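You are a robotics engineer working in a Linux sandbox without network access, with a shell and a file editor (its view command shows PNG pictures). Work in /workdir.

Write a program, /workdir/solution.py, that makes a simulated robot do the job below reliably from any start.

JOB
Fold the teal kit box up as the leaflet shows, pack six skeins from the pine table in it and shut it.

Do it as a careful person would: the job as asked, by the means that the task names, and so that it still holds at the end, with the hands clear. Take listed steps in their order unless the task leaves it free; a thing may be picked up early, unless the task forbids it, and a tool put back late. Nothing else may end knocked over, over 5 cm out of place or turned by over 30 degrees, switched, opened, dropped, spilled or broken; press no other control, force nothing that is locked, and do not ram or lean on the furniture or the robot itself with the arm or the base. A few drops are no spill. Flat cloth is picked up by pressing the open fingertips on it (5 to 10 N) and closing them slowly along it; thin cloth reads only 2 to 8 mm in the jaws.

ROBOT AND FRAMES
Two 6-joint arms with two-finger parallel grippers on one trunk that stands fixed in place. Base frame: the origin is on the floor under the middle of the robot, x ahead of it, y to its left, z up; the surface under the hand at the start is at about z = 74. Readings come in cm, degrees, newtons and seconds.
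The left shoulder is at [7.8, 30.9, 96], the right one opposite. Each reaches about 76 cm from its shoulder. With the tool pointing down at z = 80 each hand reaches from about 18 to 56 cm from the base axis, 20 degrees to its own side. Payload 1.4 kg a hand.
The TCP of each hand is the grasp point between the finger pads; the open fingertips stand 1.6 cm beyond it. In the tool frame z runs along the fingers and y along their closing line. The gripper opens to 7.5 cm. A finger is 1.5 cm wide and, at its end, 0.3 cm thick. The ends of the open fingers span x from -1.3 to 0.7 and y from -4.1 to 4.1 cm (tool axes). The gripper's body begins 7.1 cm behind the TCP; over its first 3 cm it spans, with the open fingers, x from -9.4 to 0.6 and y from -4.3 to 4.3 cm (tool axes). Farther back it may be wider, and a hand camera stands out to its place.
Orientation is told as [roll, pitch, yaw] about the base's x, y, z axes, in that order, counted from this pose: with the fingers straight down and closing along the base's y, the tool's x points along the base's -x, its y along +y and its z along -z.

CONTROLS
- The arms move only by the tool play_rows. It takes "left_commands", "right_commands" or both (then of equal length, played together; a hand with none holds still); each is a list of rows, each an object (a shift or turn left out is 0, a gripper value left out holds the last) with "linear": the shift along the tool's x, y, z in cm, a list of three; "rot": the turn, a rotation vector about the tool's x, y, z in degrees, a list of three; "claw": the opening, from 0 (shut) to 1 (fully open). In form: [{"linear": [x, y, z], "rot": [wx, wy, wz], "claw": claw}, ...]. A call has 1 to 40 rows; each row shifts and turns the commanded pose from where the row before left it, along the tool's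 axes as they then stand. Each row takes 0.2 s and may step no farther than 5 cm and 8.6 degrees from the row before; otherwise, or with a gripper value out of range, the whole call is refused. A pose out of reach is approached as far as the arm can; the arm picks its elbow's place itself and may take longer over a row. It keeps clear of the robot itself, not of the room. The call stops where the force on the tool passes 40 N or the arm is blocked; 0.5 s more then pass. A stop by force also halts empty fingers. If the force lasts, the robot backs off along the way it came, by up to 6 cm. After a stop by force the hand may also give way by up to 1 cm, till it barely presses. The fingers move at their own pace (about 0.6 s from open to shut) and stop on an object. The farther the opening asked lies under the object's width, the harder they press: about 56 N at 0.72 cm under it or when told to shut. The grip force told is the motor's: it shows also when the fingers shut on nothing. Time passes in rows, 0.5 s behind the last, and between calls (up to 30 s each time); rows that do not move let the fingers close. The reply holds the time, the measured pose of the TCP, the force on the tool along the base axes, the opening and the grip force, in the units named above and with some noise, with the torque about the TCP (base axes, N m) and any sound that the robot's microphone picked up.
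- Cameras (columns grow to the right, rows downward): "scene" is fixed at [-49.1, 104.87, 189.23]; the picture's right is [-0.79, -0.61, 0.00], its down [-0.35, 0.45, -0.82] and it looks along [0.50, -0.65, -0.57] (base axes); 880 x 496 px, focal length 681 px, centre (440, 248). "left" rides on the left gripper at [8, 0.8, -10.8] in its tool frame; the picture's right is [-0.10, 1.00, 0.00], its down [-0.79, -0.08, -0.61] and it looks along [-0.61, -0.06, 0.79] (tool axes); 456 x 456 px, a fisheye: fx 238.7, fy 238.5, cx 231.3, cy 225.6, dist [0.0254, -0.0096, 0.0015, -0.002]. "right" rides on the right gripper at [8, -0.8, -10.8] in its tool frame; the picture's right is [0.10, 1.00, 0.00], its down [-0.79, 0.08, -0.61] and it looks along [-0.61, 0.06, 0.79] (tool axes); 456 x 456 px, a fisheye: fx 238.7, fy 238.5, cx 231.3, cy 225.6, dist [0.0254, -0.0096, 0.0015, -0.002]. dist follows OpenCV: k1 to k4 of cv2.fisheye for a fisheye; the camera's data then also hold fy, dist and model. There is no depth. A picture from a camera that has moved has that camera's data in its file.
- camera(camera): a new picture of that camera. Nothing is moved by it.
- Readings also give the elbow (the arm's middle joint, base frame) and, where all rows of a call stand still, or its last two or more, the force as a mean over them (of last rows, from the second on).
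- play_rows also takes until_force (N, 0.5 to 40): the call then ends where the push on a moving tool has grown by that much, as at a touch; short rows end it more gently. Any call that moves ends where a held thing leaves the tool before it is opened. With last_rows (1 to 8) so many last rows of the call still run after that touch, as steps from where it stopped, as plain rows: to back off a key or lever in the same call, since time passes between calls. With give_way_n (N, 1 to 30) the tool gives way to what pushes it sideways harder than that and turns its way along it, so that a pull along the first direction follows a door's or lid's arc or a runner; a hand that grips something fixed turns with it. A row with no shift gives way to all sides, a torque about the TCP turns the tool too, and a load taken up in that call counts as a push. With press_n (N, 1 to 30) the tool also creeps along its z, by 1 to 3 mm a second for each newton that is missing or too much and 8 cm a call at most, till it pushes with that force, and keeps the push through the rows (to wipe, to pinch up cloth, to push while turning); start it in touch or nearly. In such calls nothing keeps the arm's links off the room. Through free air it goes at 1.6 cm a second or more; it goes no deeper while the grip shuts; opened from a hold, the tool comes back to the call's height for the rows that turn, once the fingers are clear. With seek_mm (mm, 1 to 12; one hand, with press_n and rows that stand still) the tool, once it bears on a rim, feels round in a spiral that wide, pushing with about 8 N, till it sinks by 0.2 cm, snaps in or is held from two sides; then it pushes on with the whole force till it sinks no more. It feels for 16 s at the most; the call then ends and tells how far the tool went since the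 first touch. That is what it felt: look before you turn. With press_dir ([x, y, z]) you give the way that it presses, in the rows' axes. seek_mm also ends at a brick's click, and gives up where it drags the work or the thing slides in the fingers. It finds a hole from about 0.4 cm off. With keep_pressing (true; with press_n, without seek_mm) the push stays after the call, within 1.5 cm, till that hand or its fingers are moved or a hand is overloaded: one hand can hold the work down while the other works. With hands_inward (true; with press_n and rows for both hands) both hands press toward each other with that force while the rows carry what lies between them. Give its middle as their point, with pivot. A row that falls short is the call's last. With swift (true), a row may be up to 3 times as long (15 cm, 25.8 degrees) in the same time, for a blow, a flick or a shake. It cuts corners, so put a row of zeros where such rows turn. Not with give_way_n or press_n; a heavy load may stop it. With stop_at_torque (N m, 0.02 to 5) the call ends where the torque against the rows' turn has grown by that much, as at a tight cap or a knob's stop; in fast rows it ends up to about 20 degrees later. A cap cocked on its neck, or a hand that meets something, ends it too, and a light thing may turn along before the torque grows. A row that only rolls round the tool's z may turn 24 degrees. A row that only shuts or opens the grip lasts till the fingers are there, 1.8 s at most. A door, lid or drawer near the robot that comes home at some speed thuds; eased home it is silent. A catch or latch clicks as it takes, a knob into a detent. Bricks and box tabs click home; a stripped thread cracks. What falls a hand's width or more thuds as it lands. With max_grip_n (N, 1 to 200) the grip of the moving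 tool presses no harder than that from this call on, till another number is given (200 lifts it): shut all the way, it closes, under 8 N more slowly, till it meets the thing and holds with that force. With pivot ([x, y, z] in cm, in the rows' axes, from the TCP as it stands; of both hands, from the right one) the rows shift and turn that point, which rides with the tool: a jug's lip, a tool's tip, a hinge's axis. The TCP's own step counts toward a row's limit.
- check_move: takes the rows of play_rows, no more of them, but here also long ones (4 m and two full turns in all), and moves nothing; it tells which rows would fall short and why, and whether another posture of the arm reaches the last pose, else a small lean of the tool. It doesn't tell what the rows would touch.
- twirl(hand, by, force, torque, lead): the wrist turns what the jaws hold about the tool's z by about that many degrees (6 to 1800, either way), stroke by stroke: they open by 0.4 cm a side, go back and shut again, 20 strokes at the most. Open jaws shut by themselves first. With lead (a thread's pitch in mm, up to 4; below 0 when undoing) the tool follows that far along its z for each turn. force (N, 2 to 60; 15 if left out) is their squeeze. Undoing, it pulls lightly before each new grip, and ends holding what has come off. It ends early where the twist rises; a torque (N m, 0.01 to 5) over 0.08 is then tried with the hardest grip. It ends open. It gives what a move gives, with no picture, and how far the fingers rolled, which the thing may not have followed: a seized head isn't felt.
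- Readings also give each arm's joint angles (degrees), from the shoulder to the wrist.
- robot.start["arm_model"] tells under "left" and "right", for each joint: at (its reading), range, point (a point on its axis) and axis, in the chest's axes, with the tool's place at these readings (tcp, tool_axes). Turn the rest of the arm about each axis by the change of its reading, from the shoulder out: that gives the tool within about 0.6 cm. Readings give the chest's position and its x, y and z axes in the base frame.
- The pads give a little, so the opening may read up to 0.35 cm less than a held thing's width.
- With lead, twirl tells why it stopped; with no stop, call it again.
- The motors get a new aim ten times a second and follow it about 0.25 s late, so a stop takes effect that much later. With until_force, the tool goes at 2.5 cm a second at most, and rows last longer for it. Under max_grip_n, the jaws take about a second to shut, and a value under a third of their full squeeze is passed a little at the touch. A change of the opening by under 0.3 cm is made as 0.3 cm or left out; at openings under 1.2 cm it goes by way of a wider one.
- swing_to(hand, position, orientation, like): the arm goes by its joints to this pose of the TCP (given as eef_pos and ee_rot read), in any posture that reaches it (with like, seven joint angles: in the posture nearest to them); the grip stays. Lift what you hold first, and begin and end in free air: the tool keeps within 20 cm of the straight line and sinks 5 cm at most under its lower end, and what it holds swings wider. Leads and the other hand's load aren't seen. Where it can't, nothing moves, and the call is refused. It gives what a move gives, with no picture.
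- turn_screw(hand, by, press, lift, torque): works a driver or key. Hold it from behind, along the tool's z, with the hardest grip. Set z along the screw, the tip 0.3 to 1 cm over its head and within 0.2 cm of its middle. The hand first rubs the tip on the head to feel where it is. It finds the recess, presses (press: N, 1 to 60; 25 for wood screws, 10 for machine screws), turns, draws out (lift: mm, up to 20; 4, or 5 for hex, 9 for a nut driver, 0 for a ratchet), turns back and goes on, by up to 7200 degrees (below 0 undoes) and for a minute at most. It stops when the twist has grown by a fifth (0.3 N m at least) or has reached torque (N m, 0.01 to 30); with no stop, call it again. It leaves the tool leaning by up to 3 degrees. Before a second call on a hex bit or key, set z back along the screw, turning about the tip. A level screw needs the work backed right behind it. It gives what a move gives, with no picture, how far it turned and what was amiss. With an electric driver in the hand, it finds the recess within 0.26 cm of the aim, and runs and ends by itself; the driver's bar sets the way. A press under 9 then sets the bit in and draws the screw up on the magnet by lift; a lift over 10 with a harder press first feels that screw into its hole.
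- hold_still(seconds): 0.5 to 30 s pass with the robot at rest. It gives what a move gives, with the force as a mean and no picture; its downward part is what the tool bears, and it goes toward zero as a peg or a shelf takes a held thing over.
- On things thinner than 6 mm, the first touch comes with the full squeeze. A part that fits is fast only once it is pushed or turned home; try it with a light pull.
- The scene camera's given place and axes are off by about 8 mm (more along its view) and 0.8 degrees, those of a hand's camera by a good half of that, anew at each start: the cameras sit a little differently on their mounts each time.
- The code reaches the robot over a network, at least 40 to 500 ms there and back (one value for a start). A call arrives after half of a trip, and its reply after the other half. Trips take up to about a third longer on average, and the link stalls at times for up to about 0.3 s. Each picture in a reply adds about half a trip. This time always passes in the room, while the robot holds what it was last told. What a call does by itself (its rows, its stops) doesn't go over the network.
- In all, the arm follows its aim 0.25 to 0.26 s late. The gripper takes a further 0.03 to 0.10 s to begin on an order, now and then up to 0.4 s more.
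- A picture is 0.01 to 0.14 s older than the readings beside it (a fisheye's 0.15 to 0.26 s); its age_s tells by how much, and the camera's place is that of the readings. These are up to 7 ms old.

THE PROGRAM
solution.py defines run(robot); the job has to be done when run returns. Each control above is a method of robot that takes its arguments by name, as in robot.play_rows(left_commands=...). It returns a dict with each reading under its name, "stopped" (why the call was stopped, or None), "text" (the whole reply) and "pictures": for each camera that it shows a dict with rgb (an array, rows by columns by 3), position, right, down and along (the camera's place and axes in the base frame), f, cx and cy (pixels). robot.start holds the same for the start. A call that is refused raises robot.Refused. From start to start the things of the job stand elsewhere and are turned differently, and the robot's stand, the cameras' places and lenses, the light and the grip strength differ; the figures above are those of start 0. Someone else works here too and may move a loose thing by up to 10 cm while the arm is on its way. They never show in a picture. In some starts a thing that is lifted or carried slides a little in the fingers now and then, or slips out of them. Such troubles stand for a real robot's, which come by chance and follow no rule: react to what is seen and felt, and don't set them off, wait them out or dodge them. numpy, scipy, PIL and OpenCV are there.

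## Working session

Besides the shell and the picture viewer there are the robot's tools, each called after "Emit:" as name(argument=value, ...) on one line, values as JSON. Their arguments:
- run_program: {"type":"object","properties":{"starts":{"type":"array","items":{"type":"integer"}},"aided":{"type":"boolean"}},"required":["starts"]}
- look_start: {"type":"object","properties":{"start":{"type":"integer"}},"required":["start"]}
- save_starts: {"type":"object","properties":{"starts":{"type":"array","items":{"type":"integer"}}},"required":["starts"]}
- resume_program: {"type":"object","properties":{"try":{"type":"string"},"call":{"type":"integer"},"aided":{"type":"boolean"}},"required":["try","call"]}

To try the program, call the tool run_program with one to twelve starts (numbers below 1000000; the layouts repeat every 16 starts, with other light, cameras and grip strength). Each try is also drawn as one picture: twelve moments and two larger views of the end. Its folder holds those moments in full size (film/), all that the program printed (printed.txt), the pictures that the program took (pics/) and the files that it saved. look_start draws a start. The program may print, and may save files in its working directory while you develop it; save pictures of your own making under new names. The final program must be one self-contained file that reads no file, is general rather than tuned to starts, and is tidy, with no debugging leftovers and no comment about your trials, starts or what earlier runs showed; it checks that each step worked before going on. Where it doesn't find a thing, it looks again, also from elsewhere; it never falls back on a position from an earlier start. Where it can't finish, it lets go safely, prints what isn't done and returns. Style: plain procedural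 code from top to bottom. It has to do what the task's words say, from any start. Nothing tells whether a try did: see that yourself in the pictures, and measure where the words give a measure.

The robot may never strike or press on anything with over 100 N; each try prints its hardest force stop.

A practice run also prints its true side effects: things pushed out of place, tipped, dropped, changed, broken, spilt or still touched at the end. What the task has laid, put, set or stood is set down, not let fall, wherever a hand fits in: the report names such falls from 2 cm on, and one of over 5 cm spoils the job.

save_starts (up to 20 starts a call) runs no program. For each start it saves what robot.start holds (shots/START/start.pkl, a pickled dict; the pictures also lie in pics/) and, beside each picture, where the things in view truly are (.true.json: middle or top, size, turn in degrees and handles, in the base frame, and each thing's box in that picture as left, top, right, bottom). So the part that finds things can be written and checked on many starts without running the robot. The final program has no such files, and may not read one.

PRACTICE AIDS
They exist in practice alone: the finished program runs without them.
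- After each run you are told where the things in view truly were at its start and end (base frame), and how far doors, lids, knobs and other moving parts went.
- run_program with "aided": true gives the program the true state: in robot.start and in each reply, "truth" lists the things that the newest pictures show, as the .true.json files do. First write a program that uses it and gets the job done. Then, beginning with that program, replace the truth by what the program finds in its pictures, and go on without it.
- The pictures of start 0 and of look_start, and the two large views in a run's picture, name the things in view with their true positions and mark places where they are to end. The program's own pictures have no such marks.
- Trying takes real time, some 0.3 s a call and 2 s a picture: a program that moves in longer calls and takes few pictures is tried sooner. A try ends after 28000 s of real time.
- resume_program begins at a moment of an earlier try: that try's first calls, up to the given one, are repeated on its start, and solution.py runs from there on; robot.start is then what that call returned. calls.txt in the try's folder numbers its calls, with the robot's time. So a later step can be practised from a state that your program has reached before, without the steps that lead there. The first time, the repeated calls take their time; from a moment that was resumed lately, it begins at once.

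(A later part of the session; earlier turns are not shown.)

```bash
cd /workdir && cat src/d_motion.py src/e_seeing.py src/f_space.py
```

```text
# ------------------------------------------------------------------ moving the hands

STIFF = np.array([80., 80, 80, 10, 10, 10])         # of the joints, in N m for each radian
DRAG = np.array([.2, .68, .42, .28, .32, .3])       # how far friction keeps a moving joint behind its command
PLAY = np.array([.16, .11, .05, .04, .08, .06])     # how far a link trails its motor
SAG = np.array([0, -.2, .17, -.13, 0, 0])           # what the arm's weight adds to the lag
OPEN = 7.5


def waypoint(s, R, point, gap=0., finger=0, push=(0, 0, 0), axes=None):
    """A goal for a hand, told for the left hand and mirrored for the right one, in box axes unless others are given.

    The tool is turned as R with its jaws gap apart. The fingertip on the side `finger` of the tool's y (0: the point between
    the tips) is at `point`, and is to press with the force `push` on what it meets there.
    """
    axes, mirror, side = S.box if axes is None else axes, np.array([1, s, 1]), s * finger * gap / 2
    pose = axes @ frame(R * np.outer(mirror, mirror), mirror * point) @ frame(p=-Y * side)
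    return SimpleNamespace(pose=pose, gap=gap, side=side, push=axes[:3, :3] @ (mirror * push))


def stance(head=0., lean=0., spin=0., tilt=0.):
    """The tool's turn: its fingers lean from straight down toward the heading `head`, spun about themselves and tilted along the pads."""
    return rot(Z * head) @ rot(-Y * lean) @ rot(Z * spin) @ DOWN @ rot(Y * tilt)


def between(a, b, share):
    return SimpleNamespace(pose=blend(a.pose, b.pose, share), gap=a.gap + (b.gap - a.gap) * share,
                           side=a.side + (b.side - a.side) * share, push=a.push + (b.push - a.push) * share)


def true_joints(s, reply=None, hand=None):
    hand = hand or S.hand[s]
    return joints_for(s, read_pose(reply or S.reply, s)) + hand.offset - PLAY * np.clip(hand.way, -1, 1)


def true_pose(s):
    return frame(p=S.hand[s].shift) @ chain(s, true_joints(s))[0]


def fingertip(s):
    """Where the fingertip that the hand's last waypoint named has got to, in the box axes of the left hand."""
    return apply(inv(S.box) @ true_pose(s) @ TIP, Y * S.hand[s].goal.side) * [1, s, 1]


def opening(s):
    return S.reply[HAND[s] + '_opening']


def joints_at(s, pose):
    """The true joint angles for a pose of the fingertips; at the end of a joint's range, their place counts before their turn."""
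    hand = S.hand[s]
    wish = goal = frame(p=-hand.shift) @ pose
    for _ in range(5):
        q = np.clip(joints_for(s, wish @ inv(TIP)), *(S.arm[s].range + [1.5, -1.5]).T + hand.offset)
        miss = goal[:3, 3] - (chain(s, q)[0] @ TIP)[:3, 3]
        if np.linalg.norm(miss) < .05:
            break
        wish = frame(p=miss) @ wish
    return q


def command_for(s, goal):
    """The pose to command for a waypoint, with allowance for the arm's errors, its friction and its give under the push."""
    hand, q = S.hand[s], joints_at(s, goal.pose)
    hand.way = np.clip(hand.way + 3 * (q - hand.joints) / DRAG, np.minimum(hand.way, -1), np.maximum(hand.way, 1))
    hand.joints = q
    _, points, axes = chain(s, q)
    torque = np.cross(axes, apply(goal.pose, Y * goal.side) - hand.shift - points) @ goal.push / 100
    motor = q - hand.offset + SAG + DRAG * hand.way + PLAY * np.clip(hand.way, -1, 1) + np.degrees(torque / STIFF)
    return chain(s, np.clip(motor, *(S.arm[s].range + [.5, -.5]).T))[0]


def start_afresh(s):
    """Go on from where the hand is measured to be."""
    hand = S.hand[s]
    hand.sent, hand.joints = read_pose(S.reply, s), true_joints(s)
    hand.goal = SimpleNamespace(pose=true_pose(s) @ TIP, gap=hand.goal.gap, side=0., push=np.zeros(3))


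def call(control, **arguments):
    S.reply = getattr(S.robot, control)(**arguments)
    S.clicks += S.reply['text'].count('click')
    return S.reply


def play(paths, carrying=False):
    """Run the hands through their lists of waypoints, which are equally long, with a row or more for each."""
    while min(map(len, paths.values())):
        rows, reached, before = {s: [] for s in paths}, [], {s: S.hand[s].goal for s in HAND}
        for k, goals in enumerate(zip(*paths.values())):
            if len(reached) > 34:
                break
            steps = {s: inv(S.hand[s].sent) @ command_for(s, goal) for s, goal in zip(paths, goals)}
            count = 1 + int(max(max(np.linalg.norm(rotvec(D[:3, :3])) / 8.4, np.linalg.norm(D[:3, 3]) / 4.8) for D in steps.values()))
            for s, goal in zip(paths, goals):
                for n in range(count):
                    D = inv(blend(np.eye(4), steps[s], n / count)) @ blend(np.eye(4), steps[s], (n + 1) / count)
                    rows[s].append({'linear': D[:3, 3].tolist(), 'rot': rotvec(D[:3, :3]).tolist(), 'claw': min(goal.gap / OPEN, 1.)})
                S.hand[s].sent, S.hand[s].goal = S.hand[s].sent @ steps[s], goal
            reached += [k + 1] * count
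        reply = call('play_rows', **{HAND[s] + '_commands': rows[s] for s in paths})
        stop, done = reply['stopped'] or '', reached[-1]
        for s in HAND:
            if stop or HAND[s] + ' hand out of reach' in reply['text']:
                start_afresh(s)
        if 'held thing' in stop and not carrying:
            # Card that the jaws only brush counts as a held thing, so both hands take up their ways again.
            done = reached[int(stop.split('row ')[1].split()[0]) - 1] - 1
            paths = {s: paths.get(s) or [before[s]] * max(map(len, paths.values())) for s in HAND}
        elif stop or 'hand out of reach' in reply['text']:
            raise Mishap(stop or 'a hand fell short')
        paths = {s: path[done:] for s, path in paths.items()}


def move(routes, speed=15., carrying=False):
    """Move hands in straight lines through equally many waypoints, at up to `speed` cm a second."""
    paths, last = {s: [] for s in routes}, [S.hand[s].goal for s in routes]
    for goals in zip(*routes.values()):
        count = 1 + int(max(max(np.linalg.norm(a.pose[:3, 3] - b.pose[:3, 3]) / (.2 * speed), abs(a.gap - b.gap) / 2.5,
                                np.linalg.norm(rotvec(a.pose[:3, :3].T @ b.pose[:3, :3])) / min(7.5, .8 * speed),
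                                np.linalg.norm(a.push - b.push) / 5) for a, b in zip(last, goals)))
        for s, a, b in zip(routes, last, goals):
            paths[s] += [between(a, b, (n + 1) / count) for n in range(count)]
        last = goals
    play(paths, carrying)


def go(s, *goals, speed=15., carrying=False):
    move({s: goals}, speed, carrying)


def travel(s, goal, speed=25., carrying=False):
    """Move through free air in a straight line, turning the wrist the way round that its joints allow."""
    start = S.hand[s].goal
    first, last = joints_at(s, start.pose), joints_at(s, goal.pose)
    route = [between(start, goal, share) for share in (1 / 3, 2 / 3)]
    for k, step in enumerate(route):
        step.pose[:3, :3] = chain(s, first + (last - first) * (k + 1) / 3)[0][:3, :3]
    go(s, *route, goal, goal, speed=speed, carrying=carrying)


def settle(s, tolerance=.15):
    """Bring a free hand closer to its waypoint than friction has left it."""
    hand = S.hand[s]
    for _ in range(3):
        if np.linalg.norm((true_pose(s) @ TIP - hand.goal.pose)[:3, 3]) < tolerance:
            return
        miss = hand.joints - true_joints(s)
        give = joints_for(s, hand.sent) - joints_for(s, read_pose(S.reply, s)) - SAG
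        hand.way = np.where(np.abs(miss) > .08, np.sign(miss) * np.clip(np.sign(miss) * give / DRAG, 1, 3), hand.way)
        play({s: [hand.goal]})


def grip(s, gap=0., force=200):
    """Set the jaws and wait for them; they press with `force` at the most."""
    goal = S.hand[s].goal
    S.hand[s].goal = SimpleNamespace(**{**vars(goal), 'gap': gap})
    if call('play_rows', **{HAND[s] + '_commands': [{'claw': gap / OPEN}]}, max_grip_n=force)['stopped']:
        goals = {side: [S.hand[side].goal] for side in HAND}
        for side in HAND:
            start_afresh(side)
        move(goals)


def wait(seconds):
    call('hold_still', seconds=seconds)


def rise(s, height, gap=None):
    """Stop pressing and go straight up till the fingertips are this high over the table."""
    goal = S.hand[s].goal
    lift = Z * max(0, TABLE + height - goal.pose[2, 3])
    go(s, *[SimpleNamespace(pose=frame(p=way) @ goal.pose, gap=goal.gap if gap is None else gap, side=0., push=np.zeros(3))
            for way in (0 * lift, lift)])


MIDDLE = on_table(39, 0)


def home(s):
    travel(s, waypoint(s, stance(-90, 0, 60), [-7, 27, 19], OPEN, axes=MIDDLE))


# ------------------------------------------------------------------ looking

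CALIBRATION_VIEWS = [((-1, 6, 20), (-90, 6, 0)), ((5, -3, 18), (-90, 40, 0)), ((9, 2, 16), (-90, 15, -30)), ((-4, 4, 16), (0, 0, -135)),
                     ((2, 0, 10), (-125, 25, 98)), ((0, 3, 14), (-90, 38, 90)), ((0, 12, 16), (-90, 8, 90))]
SKEIN_VIEWS = [((-4, 23, 19), (0, 0, 0)), ((11, 17, 17), (-15, 12, 0)), ((-7, 20, 17), (0, -10, 35)), ((6, 6, 18), (-30, 15, 0))]


def picture(s):
    """A new picture from a hand, and the true frame of its camera."""
    view = make_view(call('camera', camera=HAND[s])['pictures'][HAND[s]])
    view.mount = inv(read_pose(S.reply, s)) @ view.pose
    return view, true_pose(s) @ S.hand[s].mount @ view.mount


def sound(fit):
    return fit.matched >= 25 and fit.share > .6 and fit.spread[:2].max() < .35


def find_box(view, camera, doubt, spans, panels=None):
    """Fit the box to a picture, near where it was or else anywhere around; S.box follows if it is found."""
    for wide in (False, True):
        box = S.box @ search_box(view, inv(S.box) @ camera, S.angles, 18, 48) if wide else S.box
        fit = fit_card(view, inv(box) @ camera, S.angles, doubt, spans, panels=panels)
        if sound(fit):
            S.box = box @ fit.box
            return fit
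    return None


def fit_hands(sights):
    """Set the errors of both arms and the box's place from sights of the flat blank; gives how far the worst sight is off."""
    def misses(v):
        rows = []
        for s, error in zip(HAND, v[3:].reshape(2, 15)):
            def pose(q):
                return frame(p=error[6:9]) @ chain(s, q + error[:6])[0]

            for sight in sights[s]:
                E = inv(pose(sight.joints) @ nudge(error[9:])) @ on_table(*v[:3]) @ sight.camera @ inv(sight.view.mount)
                rows.append(np.r_[E[:3, 3] / .1, rotvec(E[:3, :3]) / .22])
            ahead = np.array([0, 15, 100, 65, 90, 0])
            rows += [error[:6] / [.6, .6, .8, 2.5, 2, 3], error[9:] / [.4, .4, .4, .25, .25, .25],
                     np.r_[(pose(ahead) - chain(s, ahead)[0])[:3, 3] / .4, error[6:9] / 2]]
        return np.concatenate(rows)

    best = least_squares(misses, np.r_[S.box[:2, 3], heading_of(S.box), np.zeros(30)], max_nfev=8)
    S.box = on_table(*best.x[:3])
    for s, error in zip(HAND, best.x[3:].reshape(2, 15)):
        S.hand[s].offset, S.hand[s].shift, S.hand[s].mount = error[:6], error[6:9], nudge(error[9:])
        start_afresh(s)
    return np.abs(best.fun).max() * .1


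def map_table(sights):
    """Set S.room: how far each point of MAP is from the table's edges and from what stands on it, skeins apart."""
    votes = np.zeros(MAP.shape[:2])
    for sight in sights:
        bare = cv2.morphologyEx(np.uint8(sight.view.wood | sight.view.card | sight.view.red), cv2.MORPH_CLOSE, np.ones((5, 5)))
        votes += lookup(bare, pixels(sight.view, S.box @ sight.camera, MAP))
    free = cv2.morphologyEx((votes >= np.maximum(1, .35 * cv2.dilate(votes, np.ones((13, 13))))).astype(np.uint8), cv2.MORPH_OPEN, np.ones((9, 9)))
    parts = label(free)[0]
    S.room = distance_transform_edt(binary_fill_holes(parts == np.bincount(parts[free > 0]).argmax())) * MAP_STEP


def calibrate():
    """Look at the flat blank from several sides, to learn where it lies and how far off the arms' readings are."""
    for _ in range(3):
        sights = {s: [] for s in HAND}
        for s in HAND:
            for point, turn in CALIBRATION_VIEWS:
                travel(s, waypoint(s, stance(*turn), point, OPEN, axes=MIDDLE))
                view, camera = picture(s)
                fit = find_box(view, camera, (.01, .01, 2, 4), (30, 20, 12, 8, 5, 3, 2.5, 2.5))
                if fit:
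                    sights[s].append(SimpleNamespace(view=view, camera=fit.camera, joints=true_joints(s) - S.hand[s].offset))
            home(s)
        if min(map(len, sights.values())) >= 5 and fit_hands(sights) < .8:
            return map_table(sights[1] + sights[-1])
    raise GiveUp('the flat box was not found')


def look(s, *free):
    """Bring the box's place and the named creases up to date from a hand's picture; tells whether that worked."""
    view, camera = picture(s)
    loose = [k for crease in free for k in carried_by(crease)]
    if not find_box(view, camera, (1.5, 4, .1, .2), (14, 9, 6, 4, 2.5), [k for k in INDEX.values() if k not in loose]):
        return False
    eye, angles = inv(S.box) @ camera, dict(S.angles)
    for crease in free:
        tries = np.arange(-50, 150, 3.)
        scores = [crease_score(view, eye, {**angles, crease: a}, [INDEX[crease]]) - abs(a - angles.get(crease, 0)) / 30 for a in tries]
        angles[crease] = tries[np.argmax(scores)]
    fit = fit_card(view, eye, angles, (.3, 1, .1, .2), (4, 3, 2.5), free)
    if not sound(fit) or any(unsure > 3 for unsure in fit.unsure.values()):
        return False
    S.box, S.angles = S.box @ fit.box, fit.angles
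    return True


BOX_VIEWS = [((0, 8, 18), (-90, 6, 0)), ((-4, 10, 18), (-90, 5, 55)), ((4, 10, 17), (-90, 12, -25)), ((-6, 2, 17), (0, 0, 0))]


def inspect(s, *free):
    """Look at the box from above with one hand, from one place after another if need be; the other hand has to be away."""
    for point, turn in BOX_VIEWS * 2:
        travel(s, waypoint(s, stance(*turn), point, OPEN, axes=on_table(np.clip(S.box[0, 3], 34, 42), np.clip(S.box[1, 3], -6, 8))))
        if look(s, *free):
            return
    raise GiveUp('the box could not be made out')


def loose_skeins(view, camera):
    """The skeins in a picture that lie on the pine table."""
    return [p for p in skeins_in(view, camera) if on_map(S.room, [p])[0] > .5 and np.linalg.norm(p - camera[:3, 3]) < 55]


def find_skeins(count):
    """The places of `count` skeins on the pine table, the nearest to the robot first."""
    for _ in range(2):
        found = []
        for point, turn in SKEIN_VIEWS:
            for s in HAND:
                travel(s, waypoint(s, stance(*turn), point, OPEN, axes=MIDDLE))
                found += [p for p in loose_skeins(*picture(s)) if all(np.linalg.norm(p - known) > 3.5 for known in found)]
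                home(s)
            if len(found) >= count:
                break
        if len(found) == count:
            return sorted(found, key=lambda p: p[0])
    raise GiveUp(f'{len(found)} skeins were found instead of {count}')


# ------------------------------------------------------------------ trying and trying again

def back_off():
    """Let go gently, take the hands straight up and then aside."""
    for s in HAND:
        start_afresh(s)
        rise(s, 0, min(OPEN, opening(s) + 1.2))
    for s in sorted(HAND, key=lambda s: -S.hand[s].goal.pose[2, 3]):
        rise(s, 17)
        home(s)


def work(what, action, check, tries=3):
    """Do a step till its check, which looks at the outcome, finds it done."""
    for _ in range(tries):
        try:
            action()
        except Mishap:
            back_off()
        if check():
            return
    raise GiveUp(what)


# ------------------------------------------------------------------ skeins

SKEIN_GRIP = 14


def over_skein(s, place, lean, height, gap, axes=frame(p=Z * TABLE), head=None):
    """The waypoint that has the jaws round a skein at `place` if height is 0; the fingers lean away from the shoulder."""
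    out = place - S.arm[s].point[0]
    head = np.degrees(np.arctan2(out[1], out[0])) * min(1, max(0, lean - 20) / 12) if head is None else head
    point = apply(inv(axes), place) * [1, s, 0] + Z * (1.3 + height)
    return waypoint(s, stance(s * head, lean), point + .35 * np.array([cosd(head), s * sind(head), 0]), gap, axes=axes)


def lean_for(s, place):
    """The least lean with which a hand reaches a skein."""
    return next((lean for lean in range(20, 46, 2) if joints_at(s, over_skein(s, place, lean, 0, 0).pose)[2] > 10), 46)


def take_skein(s, place):
    """Pick up the skein at or near this place; gives the fingers' lean."""
    for _ in range(3):
        lean = lean_for(s, place)
        rise(s, 9)
        travel(s, over_skein(s, place, lean, 7, OPEN))
        seen = min(loose_skeins(*picture(s)), key=lambda p: np.linalg.norm(p - place), default=None)
        if seen is None or np.linalg.norm(seen - place) > 12:
            break
        moved, place = np.linalg.norm(seen - place), seen
        if moved < 2:
            go(s, over_skein(s, place, lean, 3, OPEN), over_skein(s, place, lean, 0, OPEN), speed=8)
            settle(s, .25)
            grip(s, 0, SKEIN_GRIP)
            if opening(s) > 2:
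                return lean
            break
    raise Mishap('no skein in the jaws')


def release_skein(s, gap):
    if opening(s) < 2:
        raise Mishap('the skein has slipped')
    grip(s, gap)
    rise(s, 9)


# ------------------------------------------------------------------ making room

def working_place():
    """A place straight before the robot where the blank is clear of other things and leaves a strip of table on its left."""
    def drawback(y):
        box = on_table(40, y)
        around = on_map(S.room, apply(box, EDGES.point[EDGES.point[:, 0] > 0])).min()
        strip = on_map(S.room, apply(box, [(x, 24, 0) for x in range(-10, 9, 2)])).min()
        return 3 * max(0, 3 - around) + max(0, 3.2 - strip) + .03 * abs(y)

    return on_table(40, min(np.arange(-5, 7.1, .5), key=drawback))


def hindrance(points, goal):
    """By how much skeins at these points would be in the way of the blank as it goes to its goal, or of the hands there."""
    swept = np.concatenate([apply(blend(S.box, goal, share), EDGES.point[::2]) for share in np.linspace(0, 1, 6)])
    clear = np.linalg.norm(points[:, None, :2] - swept[:, :2], axis=2).min(1)
    x, y, _ = apply(inv(goal), points).T
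    lane = np.interp(x, [-16, -10, 6, 12], [21, 23, 23, 20])
    return np.maximum(0, 3.6 - clear) + np.maximum(0, lane - np.abs(y)) + np.maximum(0, 18.5 - np.abs(points[:, 1]))


def parking_spot(s, others, goal, lean):
    """The best free spot on a hand's side for a skein that is held with this lean."""
    spots = np.array([(x, s * y, TABLE) for x in np.arange(28, 54, .5) for y in np.arange(16, 38, .5)])
    apart = np.linalg.norm(spots[:, None] - np.array(others), axis=2).min(1)
    cost = (hindrance(spots, goal) + np.maximum(0, .6 - np.minimum(.6, (np.abs(apply(inv(goal), spots)[:, 1]) - 23)))
            + 3 * np.maximum(0, 3.2 - on_map(S.room, spots)) + np.maximum(0, 2.5 - on_map(S.room, spots + 6 * X))
            + 3 * np.maximum(0, 6.6 - apart) + np.maximum(0, 29 + .45 * (lean - 20) - spots[:, 0])
            + .02 * spots[:, 0] + .01 * np.abs(spots[:, 1]))
    return spots[cost.argmin()]


def make_room(goal):
    """Set aside the skeins that are in the way or hard to reach, the nearest first."""
    def troublesome(place):
        return hindrance(place[None], goal)[0] > .6 or lean_for(side_of(place), place) > 20

    def side_of(place):
        return 1 if apply(inv(S.box), place)[1] > 0 else -1

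    def clear():
        for k, place in enumerate(S.skeins):
            if troublesome(place):
                s = side_of(place)
                lean = take_skein(s, place)
                S.skeins[k] = parking_spot(s, S.skeins[:k] + S.skeins[k + 1:], goal, lean)
                go(s, over_skein(s, true_pose(s)[:3, 3] + 1.6 * true_pose(s)[:3, 2], lean, 3.6, 0),
                   over_skein(s, S.skeins[k], lean, 3.6, 0), carrying=True)
                go(s, over_skein(s, S.skeins[k], lean, -.05, 0), speed=6, carrying=True)
                release_skein(s, OPEN)
                home(s)

    def check():
        S.skeins = find_skeins(6)
        return not any(map(troublesome, S.skeins))

    if not check():
        work('the skeins could not be set aside', clear, check, 4)


def slide_blank(goal):
    """Press both hands' fingertips on the floor panel and slide the blank to its goal."""
    def tips(box, height, down=0., along=np.zeros(3)):
        axes = on_table(*box[:2, 3])
        places = {s: apply(inv(axes) @ box, [1, 8 * s, height]) for s in HAND}
        return {s: [waypoint(s, stance(-90, 18, 90), places[s] * [1, s, 1], push=along * [1, s, 1] - down * Z, axes=axes)] for s in HAND}

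    def route(*stops):
        return {s: [stop[s][0] for stop in stops] for s in HAND}

    def slide():
        for _ in range(3):
            start = S.box
            move(tips(start, 12), 20)
            if look(1) and np.linalg.norm((S.box - start)[:2, 3]) < 1.5:
                break
        else:
            raise Mishap('the blank is not where it was')
        start = S.box
        pull = 2 * unit(goal[:3, 3] - start[:3, 3])
        move(route(tips(start, 1.5), tips(start, 0, 3), tips(start, 0, 7)), 10)
        move(route(*[tips(blend(start, goal, share), 0, 7, pull) for share in np.linspace(.1, 1, 5)], tips(goal, 0, 7), tips(goal, 1)), 6)
        move(tips(goal, 12))
        S.box = goal
        home(-1)

    def there():
        return np.linalg.norm((S.box - goal)[:2, 3]) < 1.3 and abs(heading_of(S.box)) < 2.5

    def check():
        inspect(1)
        home(1)
        return there()

    if not there():
        work('the blank could not be slid into place', slide, check, 4)
```

```bash
cd /workdir && cat src/g_walls.py src/z_run.py src/dev.py; cat dev/last.sh
```

```text
# ------------------------------------------------------------------ sides and ears

def confirm_place(s):
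    """Look from where a hand hovers; a box that is no longer where the step was planned for ends the try."""
    planned = S.box
    if look(s) and (np.linalg.norm((S.box - planned)[:2, 3]) > 1.5 or abs(heading_of(inv(planned) @ S.box)) > 4):
        raise Mishap('the box has been moved')


def hold_floor(s, x, y, force, turn=(-90, 30, 90)):
    """Hold the box down with shut fingertips on its floor."""
    def at(z, down=0.):
        return waypoint(s, stance(*turn), [x, y, z], push=-down * Z)

    travel(s, at(11))
    confirm_place(s)
    go(s, at(4))
    go(s, at(1), at(-.1, 3), at(-.1, force), speed=8)


def let_go(s, height=10, gap=None):
    rise(s, height, gap)
    home(s)


def bend_side(s):
    """Lift a side wall by its edge, get a finger under it and bend it over till it will spring back upright."""
    def tip(y, z, lean=40, push=(0, 0)):
        return waypoint(s, stance(-90, lean, 90), [0, y, z], OPEN, 1, (0, *push))

    def on_wall(angle, radius, inward, onward):
        return tip(9.65 + radius * cosd(angle), radius * sind(angle) - .3, 40,
                   (-inward * cosd(angle) - onward * sind(angle), onward * cosd(angle) - inward * sind(angle)))

    def at_edge(angle, push):
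        return tip(9.35 + 4.7 * cosd(angle), 4.7 * sind(angle) - .42, 8, push)

    now = S.angles.get(('side', s), 0)
    hold_floor(-s, 0, 4, 22)
    if now < 4:
        travel(s, tip(15.5, 9, 8))
        confirm_place(s)
        go(s, tip(15.5, 1.5, 8))
        go(s, tip(15.2, -.4, 8, (0, -2)), at_edge(0, (-2, -2)), at_edge(0, (-9, -1)), speed=5)
        go(s, at_edge(5, (-10, 2.5)), at_edge(24, (-10, 2.5)), speed=8)
        go(s, at_edge(10, (-4, 1)), tip(15.5, .5, 20))
    elif now < 30:
        travel(s, tip(15.5, 9))
    if now < 30:
        go(s, tip(15.5, 0))
        go(s, tip(15.2, -.4, 40, (0, -1.5)), tip(13.3, -.4, 40, (-4, -1)), speed=5)
        go(s, on_wall(20, 4.3, 4, 3.5), on_wall(35, 4.1, 3, 4), on_wall(50, 3.7, 2, 4), speed=8)
        now = 65
    else:
        travel(s, tip(12.5 + 4.7 * cosd(now), 10))
        go(s, tip(12 + 4.7 * cosd(now), 3.7 * sind(now) - .3))
    go(s, *[on_wall(angle, 3.7, 0, 4) for angle in np.linspace(now, 132, 6)], on_wall(140, 3.7, 0, 8), speed=8)
    force = 8
    while fingertip(s)[2] > S.depth[s] + .06 and force < 24:
        force += np.clip(5 * (fingertip(s)[2] - S.depth[s]), .8, 3)
        go(s, on_wall(153, 3.7, 0, force), speed=5)
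    wait(7)
    S.depth[s] = fingertip(s)[2]
    go(s, *[on_wall(angle, 3.7, 0, 0) for angle in (140, 120, 70)], tip(13, 9, 20), speed=10)
    let_go(-s)


def fold_side(s):
    def check():
        S.angles['side', s] = 88
        inspect(s, ('side', s), ('front ear', s), ('back ear', s))
        home(s)
        short = 89.5 - S.angles['side', s]
        if short < 20:
            S.depth[s] -= .09 * short
        else:
            S.depth[s] = 1.3
        return short < 2.2

    S.depth[s] = 1.3
    work(f'the {HAND[s]} side is not up', lambda: bend_side(s), check, 4)


def at_ear(s, end, angle, gap=0., height=2.5, radius=3.2, finger=0, off=0.):
    """The waypoint with the jaws across an ear, the front one if `end` is -1 and the back one if it is 1."""
    along = np.array([end * cosd(angle), -sind(angle), 0])
    point = [end * 6.55, 9.75, height] + radius * along + off * np.array([end * sind(angle), cosd(angle), 0])
    return waypoint(s, stance(spin=angle - 180 if end < 0 else -angle), point, gap, finger)


def twist_ear(s, end, first, top):
    """Pinch an ear, turn it in beyond its place and ease it back."""
    go(s, at_ear(s, end, first, .6), speed=5)
    grip(s)
    go(s, *[at_ear(s, end, angle) for angle in np.linspace(first, top, 11)], speed=8)
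    wait(6)
    go(s, *[at_ear(s, end, angle) for angle in np.linspace(top, .59 * top, 5)], speed=8)
    rise(s, 9, 3)


def bend_front_ear(s):
    """The wrist can't turn all the way with the ear, so one finger first sweeps it part of the way."""
    def outside(angle, gap, height=2.5, off=1.7):
        point = [-6.55 - 4 * cosd(angle) - off * sind(angle), 9.75 - 4 * sind(angle) + off * cosd(angle), height]
        return waypoint(s, stance(spin=-140), point, gap, -1)

    now = S.angles.get(('front ear', s), 0)
    hold_floor(-s, 4.5, 4, 15)
    if now < 30:
        travel(s, outside(now, OPEN, 9))
        go(s, outside(now, OPEN))
        go(s, outside(now / 2, 5, off=.3), outside(20, 3, off=.2), speed=5)
    else:
        now = max(now, 40)
        travel(s, at_ear(s, -1, now, 4, 9))
        go(s, at_ear(s, -1, now, 4))
    twist_ear(s, -1, max(now, 40), S.top)
    let_go(-s)


def fold_ear(s, name, bend):
    def check():
        S.angles[name, s] = 88
        inspect(s, (name, s))
        home(s)
        S.top = min(S.top + 1.6 * (89 - S.angles[name, s]), 162) if S.angles[name, s] > 70 else S.top
        return S.angles[name, s] > 85.5

    S.top = 151
    work(f'the {HAND[s]} {name} is not folded in', lambda: bend(s), check)


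# ------------------------------------------------------------------ the job

def begin(robot):
    S.robot, S.reply, S.clicks = robot, robot.start, 0
    S.arm = {s: arm_model(robot.start, s) for s in HAND}
    S.straight = {s: chain(s, np.array([0, 0, 90, 0, 90, 0])) for s in HAND}
    S.hand = {s: SimpleNamespace(offset=np.zeros(6), shift=np.zeros(3), mount=np.eye(4), way=np.zeros(6), goal=SimpleNamespace(gap=OPEN))
              for s in HAND}
    S.box, S.angles, S.depth = MIDDLE, {}, {}
    for s in HAND:
        start_afresh(s)


def get_ready():
    for s in HAND:
        home(s)
    calibrate()
    goal = working_place()
    make_room(goal)
    slide_blank(goal)


def fold_sides():
    for s in HAND:
        fold_side(s)


def fold_front_ears():
    for s in HAND:
        fold_ear(s, 'front ear', bend_front_ear)


STEPS = [(get_ready, 'making room'), (fold_sides, 'the sides'), (fold_front_ears, 'the front ears')]


def run(robot):
    begin(robot)
    for k, (step, _) in enumerate(STEPS):
        try:
            step()
        except (GiveUp, Mishap, robot.Refused) as reason:
            print(f'Stopped: {reason}. Not done: ' + ', '.join(name for _, name in STEPS[k:]) + '.')
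            back_off()
            return


# ================================================================== DEV ONLY
import pickle, sys, glob, traceback
DEV = SimpleNamespace(calls=0, shots=[], ang={}, box=None, skeins=[], quiet=0, seen={}, n=0)
NAMES = {'front wall': 'front', 'wall top': 'rim', 'inner wall': 'inner', 'back wall': 'back', 'lid': 'lid', 'lid flap': 'flap'}
for _s in HAND:
    NAMES.update({HAND[_s] + ' side': ('side', _s), HAND[_s] + ' front ear': ('front ear', _s), HAND[_s] + ' back ear': ('back ear', _s), HAND[_s] + ' lid wing': ('wing', _s)})
def short(n): return n if isinstance(n, str) else {'side': 's', 'front ear': 'fe', 'back ear': 'be', 'wing': 'w'}[n[0]] + 'RL'[n[1] > 0]
def fmt(v, d=1): return ','.join(f'{x:.{d}f}' for x in np.ravel(v))
def log(*a):
    with open('log.txt', 'a') as f: print(*a, file=f)
def truth(r):
    DEV.seen = {}
    for t in r.get('truth', []):
        if t['name'] == 'teal kit box': DEV.box = t['centre'] + [t['yaw'] + 90, t['tilt']]
        elif t['name'][13:] in NAMES: DEV.seen[NAMES[t['name'][13:]]] = t['now']
    sk = [t['centre'] + [t['tilt']] for t in r.get('truth', []) if t['name'] == 'skein']
    DEV.skeins = sk
    for t in r.get('truth', []):
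        for n, d in (('lid', 11.1), ('lid flap', 19.4)):
            if t['name'] == 'teal kit box ' + n and 'back' not in DEV.seen and DEV.box and DEV.box[4] < 3:
                p = apply(inv(on_table(DEV.box[0], DEV.box[1], DEV.box[3])), t['centre'])
                c = apply(panel_frames({**DEV.ang, **DEV.seen, 'back': 0})[INDEX[NAMES[n]]], [6.9 + d, 0, .125])
                DEV.seen['back'] = np.degrees(np.angle(complex(p[0] - 6.9, p[2] - .125) / complex(c[0] - 6.9, c[2] - .125)))
    DEV.changed = {n: a for n, a in DEV.seen.items() if abs(a - DEV.ang.get(n, 0)) > .7}
    DEV.ang.update(DEV.changed)
def felt(s):
    h = S.hand[s]; q = joints_for(s, read_pose(S.reply, s)); give = joints_for(s, h.sent) - q - SAG
    T, pts, axs = chain(s, q); J = np.cross(axs, apply(T @ TIP, Y * h.goal.side) - pts) / 100
    return S.box[:3, :3].T @ np.linalg.lstsq(np.degrees(J / STIFF[:, None]) / DRAG[:, None], give / DRAG - np.clip(h.way, -1, 1) * .7, rcond=None)[0] * [1, s, 1]
def where():
    st = [f for f in traceback.extract_stack()[:-1] if f.name not in ('call', 'play', 'move', 'go', 'w_call', 'w_play', 'picture', 'w_picture', '<lambda>', 'w_look', 'where', '<listcomp>', '<dictcomp>')]
    return '<'.join(f'{f.name}:{f.lineno}' if i < 1 or st[-1].name in ('travel', 'rise', 'wait', 'grip', 'settle') else f.name for i, f in enumerate(st[::-1][:2]))
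def state(hands):
    out = []
    for s in hands:
        h = S.hand[s]; e = S.box[:3, :3].T @ (true_pose(s) @ TIP - h.goal.pose)[:3, 3] * [1, s, 1]
        out.append(f'{"RL"[s > 0]} {fmt(fingertip(s), 2)} e{fmt(e)} F{fmt(felt(s), 0)} o{opening(s):.1f}')
    return ' '.join(out)
def tstate():
    b = DEV.box and fmt(DEV.box)
    out = ('' if b == getattr(DEV, 'lastbox', 0) else f'box {b} ') + ' '.join(f'{short(n)}={a:.0f}' for n, a in DEV.changed.items())
    DEV.lastbox = b
    return out
_call = call
def w_call(control, **a):
    r = _call(control, **a); DEV.calls += 1; truth(r)
    extra = [l for l in r['text'].split('\n') if l and not l.startswith(('time', 'left_', 'right_', 'chest', 'left joints', 'right joints', 'stops so'))]
    if control != 'camera':
        hands = [s for s in HAND if HAND[s] + '_commands' in a] or [s for s in HAND if S.hand[s].goal.pose[2, 3] < 89] or HAND
        log(DEV.calls, where(), state(hands), '|', tstate())
    elif DEV.changed: log(DEV.calls, 'camera |', tstate())
    if extra: log('   TEXT', extra)
    return r
call = w_call
_picture = picture
def w_picture(s):
    view, camera = _picture(s)
    DEV.shots.append(dict(s=s, call=DEV.calls, at=where(), pic=S.reply['pictures'][HAND[s]], camera=camera, box=S.box, angles=dict(S.angles), tbox=DEV.box, ang={**DEV.ang, **DEV.seen}, skeins=DEV.skeins))
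    return view, camera
picture = w_picture
_look = look
def w_look(s, *free):
    ok = _look(s, *free)
    log(f'   LOOK#{len(DEV.shots) - 1}', 'RL'[s > 0], where(), ok, fmt([*S.box[:2, 3], heading_of(S.box)]), 'true', DEV.box and fmt(DEV.box),
        *[f'{short(n)}={S.angles.get(n, 0):.1f}({DEV.seen.get(n, DEV.ang.get(n, 0)):.1f}{"" if n in DEV.seen else "?"})' for n in free], f'fit {DEV.fit.matched}/{DEV.fit.share:.2f}/{DEV.fit.spread[:2].max():.2f}')
    return ok
look = w_look
_fit_card = fit_card
def fit_card(*a, **k):
    DEV.fit = _fit_card(*a, **k); return DEV.fit
_back_off = back_off
def back_off():
    log('   BACKOFF', repr(sys.exc_info()[1])); _back_off()
_find_skeins = find_skeins
def find_skeins(n):
    f = _find_skeins(n); log('   SKEINS', *[fmt(p[:2]) for p in f]); return f
_fit_hands = fit_hands
def fit_hands(sights):
    w = _fit_hands(sights); log('   CAL', [len(v) for v in sights.values()], f'{w:.2f}', fmt([*S.box[:2, 3], heading_of(S.box)]), *[fmt(np.r_[h.offset, h.shift]) for h in S.hand.values()]); return w
_joints_at = joints_at
def joints_at(s, pose):
    q = _joints_at(s, pose); D = inv(frame(p=S.hand[s].shift) @ chain(s, q)[0] @ TIP) @ pose
    if sys._getframe(1).f_code.co_name == 'command_for' and (np.linalg.norm(D[:3, 3]) > .2 or np.linalg.norm(rotvec(D[:3, :3])) > 3) and DEV.n != DEV.calls:
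        DEV.n = DEV.calls; log('   LIMIT', 'RL'[s > 0], fmt(q - S.hand[s].offset, 0), fmt([np.linalg.norm(D[:3, 3]), np.linalg.norm(rotvec(D[:3, :3]))]))
    return q
def plain(v):
    return v
def mark(tag):
    log('MARK', tag, 'call', DEV.calls, 'time', S.reply['time'], '|', ' '.join(f'{short(n)}={a:.0f}' for n, a in DEV.ang.items() if abs(a) > .7))
    pickle.dump((tag, {k: v for k, v in vars(S).items() if k != 'robot'} | {'reply': {k: v for k, v in S.reply.items() if k != 'pictures'}},
                 {k: v for k, v in vars(DEV).items() if k not in ('shots', 'fit')}), open(f'state_{tag}.pkl', 'wb'))
def run(robot):
    steps = [f for f, _ in STEPS]; names = [f.__name__ for f in steps]; first = 0
    if robot.start['time'] > 0:
        r = robot.start
        for f in sorted(glob.glob('/workdir/runs/*/state_*.pkl'))[::-1]:
            try: d = pickle.load(open(f, 'rb'))
            except Exception: continue
            if isinstance(d, tuple) and abs(d[1]['reply']['time'] - r['time']) < 1.5 and all(np.allclose(d[1]['reply'][h + '_eef_pos'], r[h + '_eef_pos'], atol=.05) for h in HAND.values()):
                vars(S).update(d[1]); vars(DEV).update(d[2]); S.robot = robot; log('resumed', f); first = names.index(d[0]) + 1; break
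        else: return log('NO STATE')
    else:
        begin(robot); truth(robot.start)
    try:
        for f in steps[first:names.index(UNTIL) + 1 if UNTIL else None]:
            f(); mark(f.__name__)
        log('FINISHED')
    except (GiveUp, Mishap, robot.Refused) as e:
        log('GAVE UP', repr(e)); print('GAVE UP', repr(e))
    finally:
        pickle.dump(DEV.shots, open('shots.pkl', 'wb'))
#!/bin/bash
d=$(ls -d /workdir/runs/* | sort -V | tail -1); echo $d; cat $d/log.txt | sed -E "s/ ?($2)[LR]?=-?[0-9]+//g" | cut -c1-${1:-230}
```

Emit:
run_program(starts=[0,3], aided=true)

```text
start 0: the program crashed; ended at 8 s after 4 calls; force stops 0; side effects: none; picture: runs/055_start0/film.png
truly, at the start (base frame, cm): teal kit box middle [45.6, -8.0, 74.1], turned -67.0 degrees; skein middle [35.0, -28.5, 75.3], turned -88.0 degrees; teal kit box inside top [45.8, -8.0, 74.3], turned -67.0 degrees; skein middle [45.0, 17.9, 75.3], turned 171.0 degrees; skein middle [42.3, -30.1, 75.3], turned -27.0 degrees; skein middle [53.2, 16.0, 75.3], turned -110.0 degrees; skein middle [52.6, -27.5, 75.3], turned 31.0 degrees; skein middle [67.1, 16.0, 75.3], turned -102.0 degrees; leaf pair middle [37.5, 42.2, 79.5], turned 0.0 degrees; leaf pair middle [37.5, 47.4, 79.5], turned 0.0 degrees; leaf pair middle [37.5, 37.0, 79.5], turned 0.0 degrees; leaf pair middle [37.5, 52.6, 79.5], turned 0.0 degrees; leaf stand middle [37.5, 42.2, 75.5], turned -90.0 degrees; leaf pair middle [37.5, 31.8, 79.5], turned 0.0 degrees; white planter middle [49.5, 54.5, 76.7], turned -90.0 degrees; long flipper middle [34.2, -68.0, 74.9], turned -94.0 degrees
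truly, at the end (base frame, cm): teal kit box middle [45.6, -8.0, 74.1], turned -67.0 degrees; skein middle [35.0, -28.5, 75.3], turned -88.0 degrees; teal kit box inside top [45.8, -8.0, 74.3], turned -67.0 degrees; skein middle [45.0, 17.9, 75.3], turned 171.0 degrees; skein middle [42.3, -30.1, 75.3], turned -27.0 degrees; skein middle [53.2, 16.0, 75.3], turned -110.0 degrees; skein middle [52.6, -27.5, 75.3], turned 31.0 degrees; skein middle [67.1, 16.0, 75.3], turned -102.0 degrees; teal kit box left side middle [41.0, 3.0, 74.1], turned to 0.0 degrees (shut 90.0, open 0.0); teal kit box right front ear middle [41.5, -22.8, 74.1], turned to -0.0 degrees (shut 90.0, open 0.0); teal kit box left front ear middle [32.3, -0.6, 74.1], turned to -0.0 degrees (shut 90.0, open 0.0); teal kit box inner wall middle [32.2, -13.7, 74.1], turned to -0.0 degrees (shut 90.0, open 0.0); teal kit box left back ear middle [49.5, 6.6, 74.1], turned to 0.0 degrees (shut 90.0, open 0.0); teal kit box wall top middle [34.6, -12.7, 74.1], turned to -0.0 degrees (shut 90.0, open 0.0); teal kit box front wall middle [37.1, -11.6, 74.1], turned to -0.0 degrees (shut 90.0, open 0.0); teal kit box right side middle [50.3, -19.1, 74.1], turned to 0.0 degrees (shut 90.0, open 0.0)
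truly, parts that move: teal kit box left side turns from 90 (shut) to 0 (open) degrees: 0 at the start, 0 to 0 on the way, 0 at the end; teal kit box right front ear turns from 90 (shut) to 0 (open) degrees: -0 at the start, -0 to -0 on the way, -0 at the end; teal kit box inner wall turns from 90 (shut) to 0 (open) degrees: -0 at the start, -0 to -0 on the way, -0 at the end; teal kit box wall top turns from 90 (shut) to 0 (open) degrees: -0 at the start, -0 to -0 on the way, -0 at the end; teal kit box front wall turns from 90 (shut) to 0 (open) degrees: -0 at the start, -0 to -0 on the way, -0 at the end; teal kit box left front ear turns from 90 (shut) to 0 (open) degrees: -0 at the start, -0 to -0 on the way, -0 at the end; teal kit box left back ear turns from 90 (shut) to 0 (open) degrees: 0 at the start, 0 to 0 on the way, 0 at the end; teal kit box right side turns from 90 (shut) to 0 (open) degrees: 0 at the start, 0 to 0 on the way, 0 at the end
Traceback (most recent call last):
  File "solution.py", line 1187, in run
    f(); mark(f.__name__)
    ~^^
  File "solution.py", line 1052, in get_ready
    calibrate()
    ~~~~~~~~~^^
  File "solution.py", line 675, in calibrate
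    view, camera = picture(s)
                   ~~~~~~~^^^
  File "solution.py", line 1138, in w_picture
    view, camera = _picture(s)
                   ~~~~~~~~^^^
  File "solution.py", line 614, in picture
    view.mount = inv(read_pose(S.reply, s)) @ view.pose
                     ~~~~~~~~~^^^^^^^^^^^^
  File "solution.py", line 135, in read_pose
    turn = Rotation.from_euler('xyz', reply[HAND[s] + '_ee_rot'], degrees=True).as_matrix()
                                      ~~~~~^^^^^^^^^^^^^^^^^^^^^
KeyError: 'left_ee_rot'

start 3: the program crashed; ended at 7 s after 4 calls; force stops 0; side effects: none; picture: runs/055_start3/film.png
truly, at the start (base frame, cm): teal kit box middle [39.6, -1.9, 74.1], turned -110.0 degrees; skein middle [29.2, -20.4, 75.3], turned -94.0 degrees; teal kit box inside top [39.7, -1.9, 74.3], turned -110.0 degrees; skein middle [50.9, -26.3, 75.3], turned 29.0 degrees; skein middle [28.3, 20.6, 75.3], turned -148.0 degrees; skein middle [40.6, -24.9, 75.3], turned -34.0 degrees; skein middle [48.2, 21.3, 75.3], turned -133.0 degrees; skein middle [69.5, 10.7, 75.3], turned -111.0 degrees; leaf pair middle [32.5, 52.4, 79.5], turned 0.0 degrees; leaf pair middle [32.5, 47.2, 79.5], turned 0.0 degrees; leaf pair middle [32.5, 57.6, 79.5], turned 0.0 degrees; leaf pair middle [32.5, 42.0, 79.5], turned 0.0 degrees; leaf stand middle [32.5, 47.2, 75.5], turned -90.0 degrees; teal kit box right side middle [35.5, -13.2, 74.1], turned to 0.0 degrees (shut 90.0, open 0.0); leaf pair middle [32.5, 36.8, 79.5], turned 0.0 degrees; teal kit box right back ear middle [44.2, -16.3, 74.1], turned to 0.0 degrees (shut 90.0, open 0.0)
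truly, at the end (base frame, cm): teal kit box middle [39.6, -1.9, 74.1], turned -110.0 degrees; skein middle [29.2, -20.4, 75.3], turned -94.0 degrees; teal kit box inside top [39.7, -1.9, 74.3], turned -110.0 degrees; skein middle [50.9, -26.3, 75.3], turned 29.0 degrees; skein middle [28.3, 20.6, 75.3], turned -148.0 degrees; skein middle [40.6, -24.9, 75.3], turned -34.0 degrees; skein middle [48.2, 21.3, 75.3], turned -133.0 degrees; skein middle [69.5, 10.7, 75.3], turned -111.0 degrees; teal kit box left side middle [43.6, 9.4, 74.1], turned to 0.0 degrees (shut 90.0, open 0.0); teal kit box front wall middle [30.8, 1.2, 74.1], turned to -0.0 degrees (shut 90.0, open 0.0); teal kit box left front ear middle [34.6, 12.6, 74.1], turned to -0.0 degrees (shut 90.0, open 0.0); teal kit box wall top middle [28.3, 2.1, 74.1], turned to -0.0 degrees (shut 90.0, open 0.0); teal kit box right side middle [35.5, -13.2, 74.1], turned to 0.0 degrees (shut 90.0, open 0.0); teal kit box inner wall middle [25.8, 3.0, 74.1], turned to -0.0 degrees (shut 90.0, open 0.0); teal kit box back wall middle [48.3, -5.0, 74.1], turned to -0.0 degrees (shut 90.0, open 0.0); teal kit box left back ear middle [52.3, 6.3, 74.1], turned to 0.0 degrees (shut 90.0, open 0.0)
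truly, parts that move: teal kit box right side turns from 90 (shut) to 0 (open) degrees: 0 at the start, 0 to 0 on the way, 0 at the end; teal kit box right back ear turns from 90 (shut) to 0 (open) degrees: 0 at the start, 0 to 0 on the way, 0 at the end; teal kit box right front ear turns from 90 (shut) to 0 (open) degrees: -0 at the start, -0 to -0 on the way, -0 at the end; teal kit box left front ear turns from 90 (shut) to 0 (open) degrees: -0 at the start, -0 to -0 on the way, -0 at the end; teal kit box back wall turns from 90 (shut) to 0 (open) degrees: -0 at the start, -0 to -0 on the way, -0 at the end; teal kit box left side turns from 90 (shut) to 0 (open) degrees: 0 at the start, 0 to 0 on the way, 0 at the end; teal kit box front wall turns from 90 (shut) to 0 (open) degrees: -0 at the start, -0 to -0 on the way, -0 at the end; teal kit box wall top turns from 90 (shut) to 0 (open) degrees: -0 at the start, -0 to -0 on the way, -0 at the end
Traceback (most recent call last):
  File "solution.py", line 1187, in run
    f(); mark(f.__name__)
    ~^^
  File "solution.py", line 1052, in get_ready
    calibrate()
    ~~~~~~~~~^^
  File "solution.py", line 675, in calibrate
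    view, camera = picture(s)
                   ~~~~~~~^^^
  File "solution.py", line 1138, in w_picture
    view, camera = _picture(s)
                   ~~~~~~~~^^^
  File "solution.py", line 614, in picture
    view.mount = inv(read_pose(S.reply, s)) @ view.pose
                     ~~~~~~~~~^^^^^^^^^^^^
  File "solution.py", line 135, in read_pose
    turn = Rotation.from_euler('xyz', reply[HAND[s] + '_ee_rot'], degrees=True).as_matrix()
                                      ~~~~~^^^^^^^^^^^^^^^^^^^^^
KeyError: 'left_ee_rot'
```

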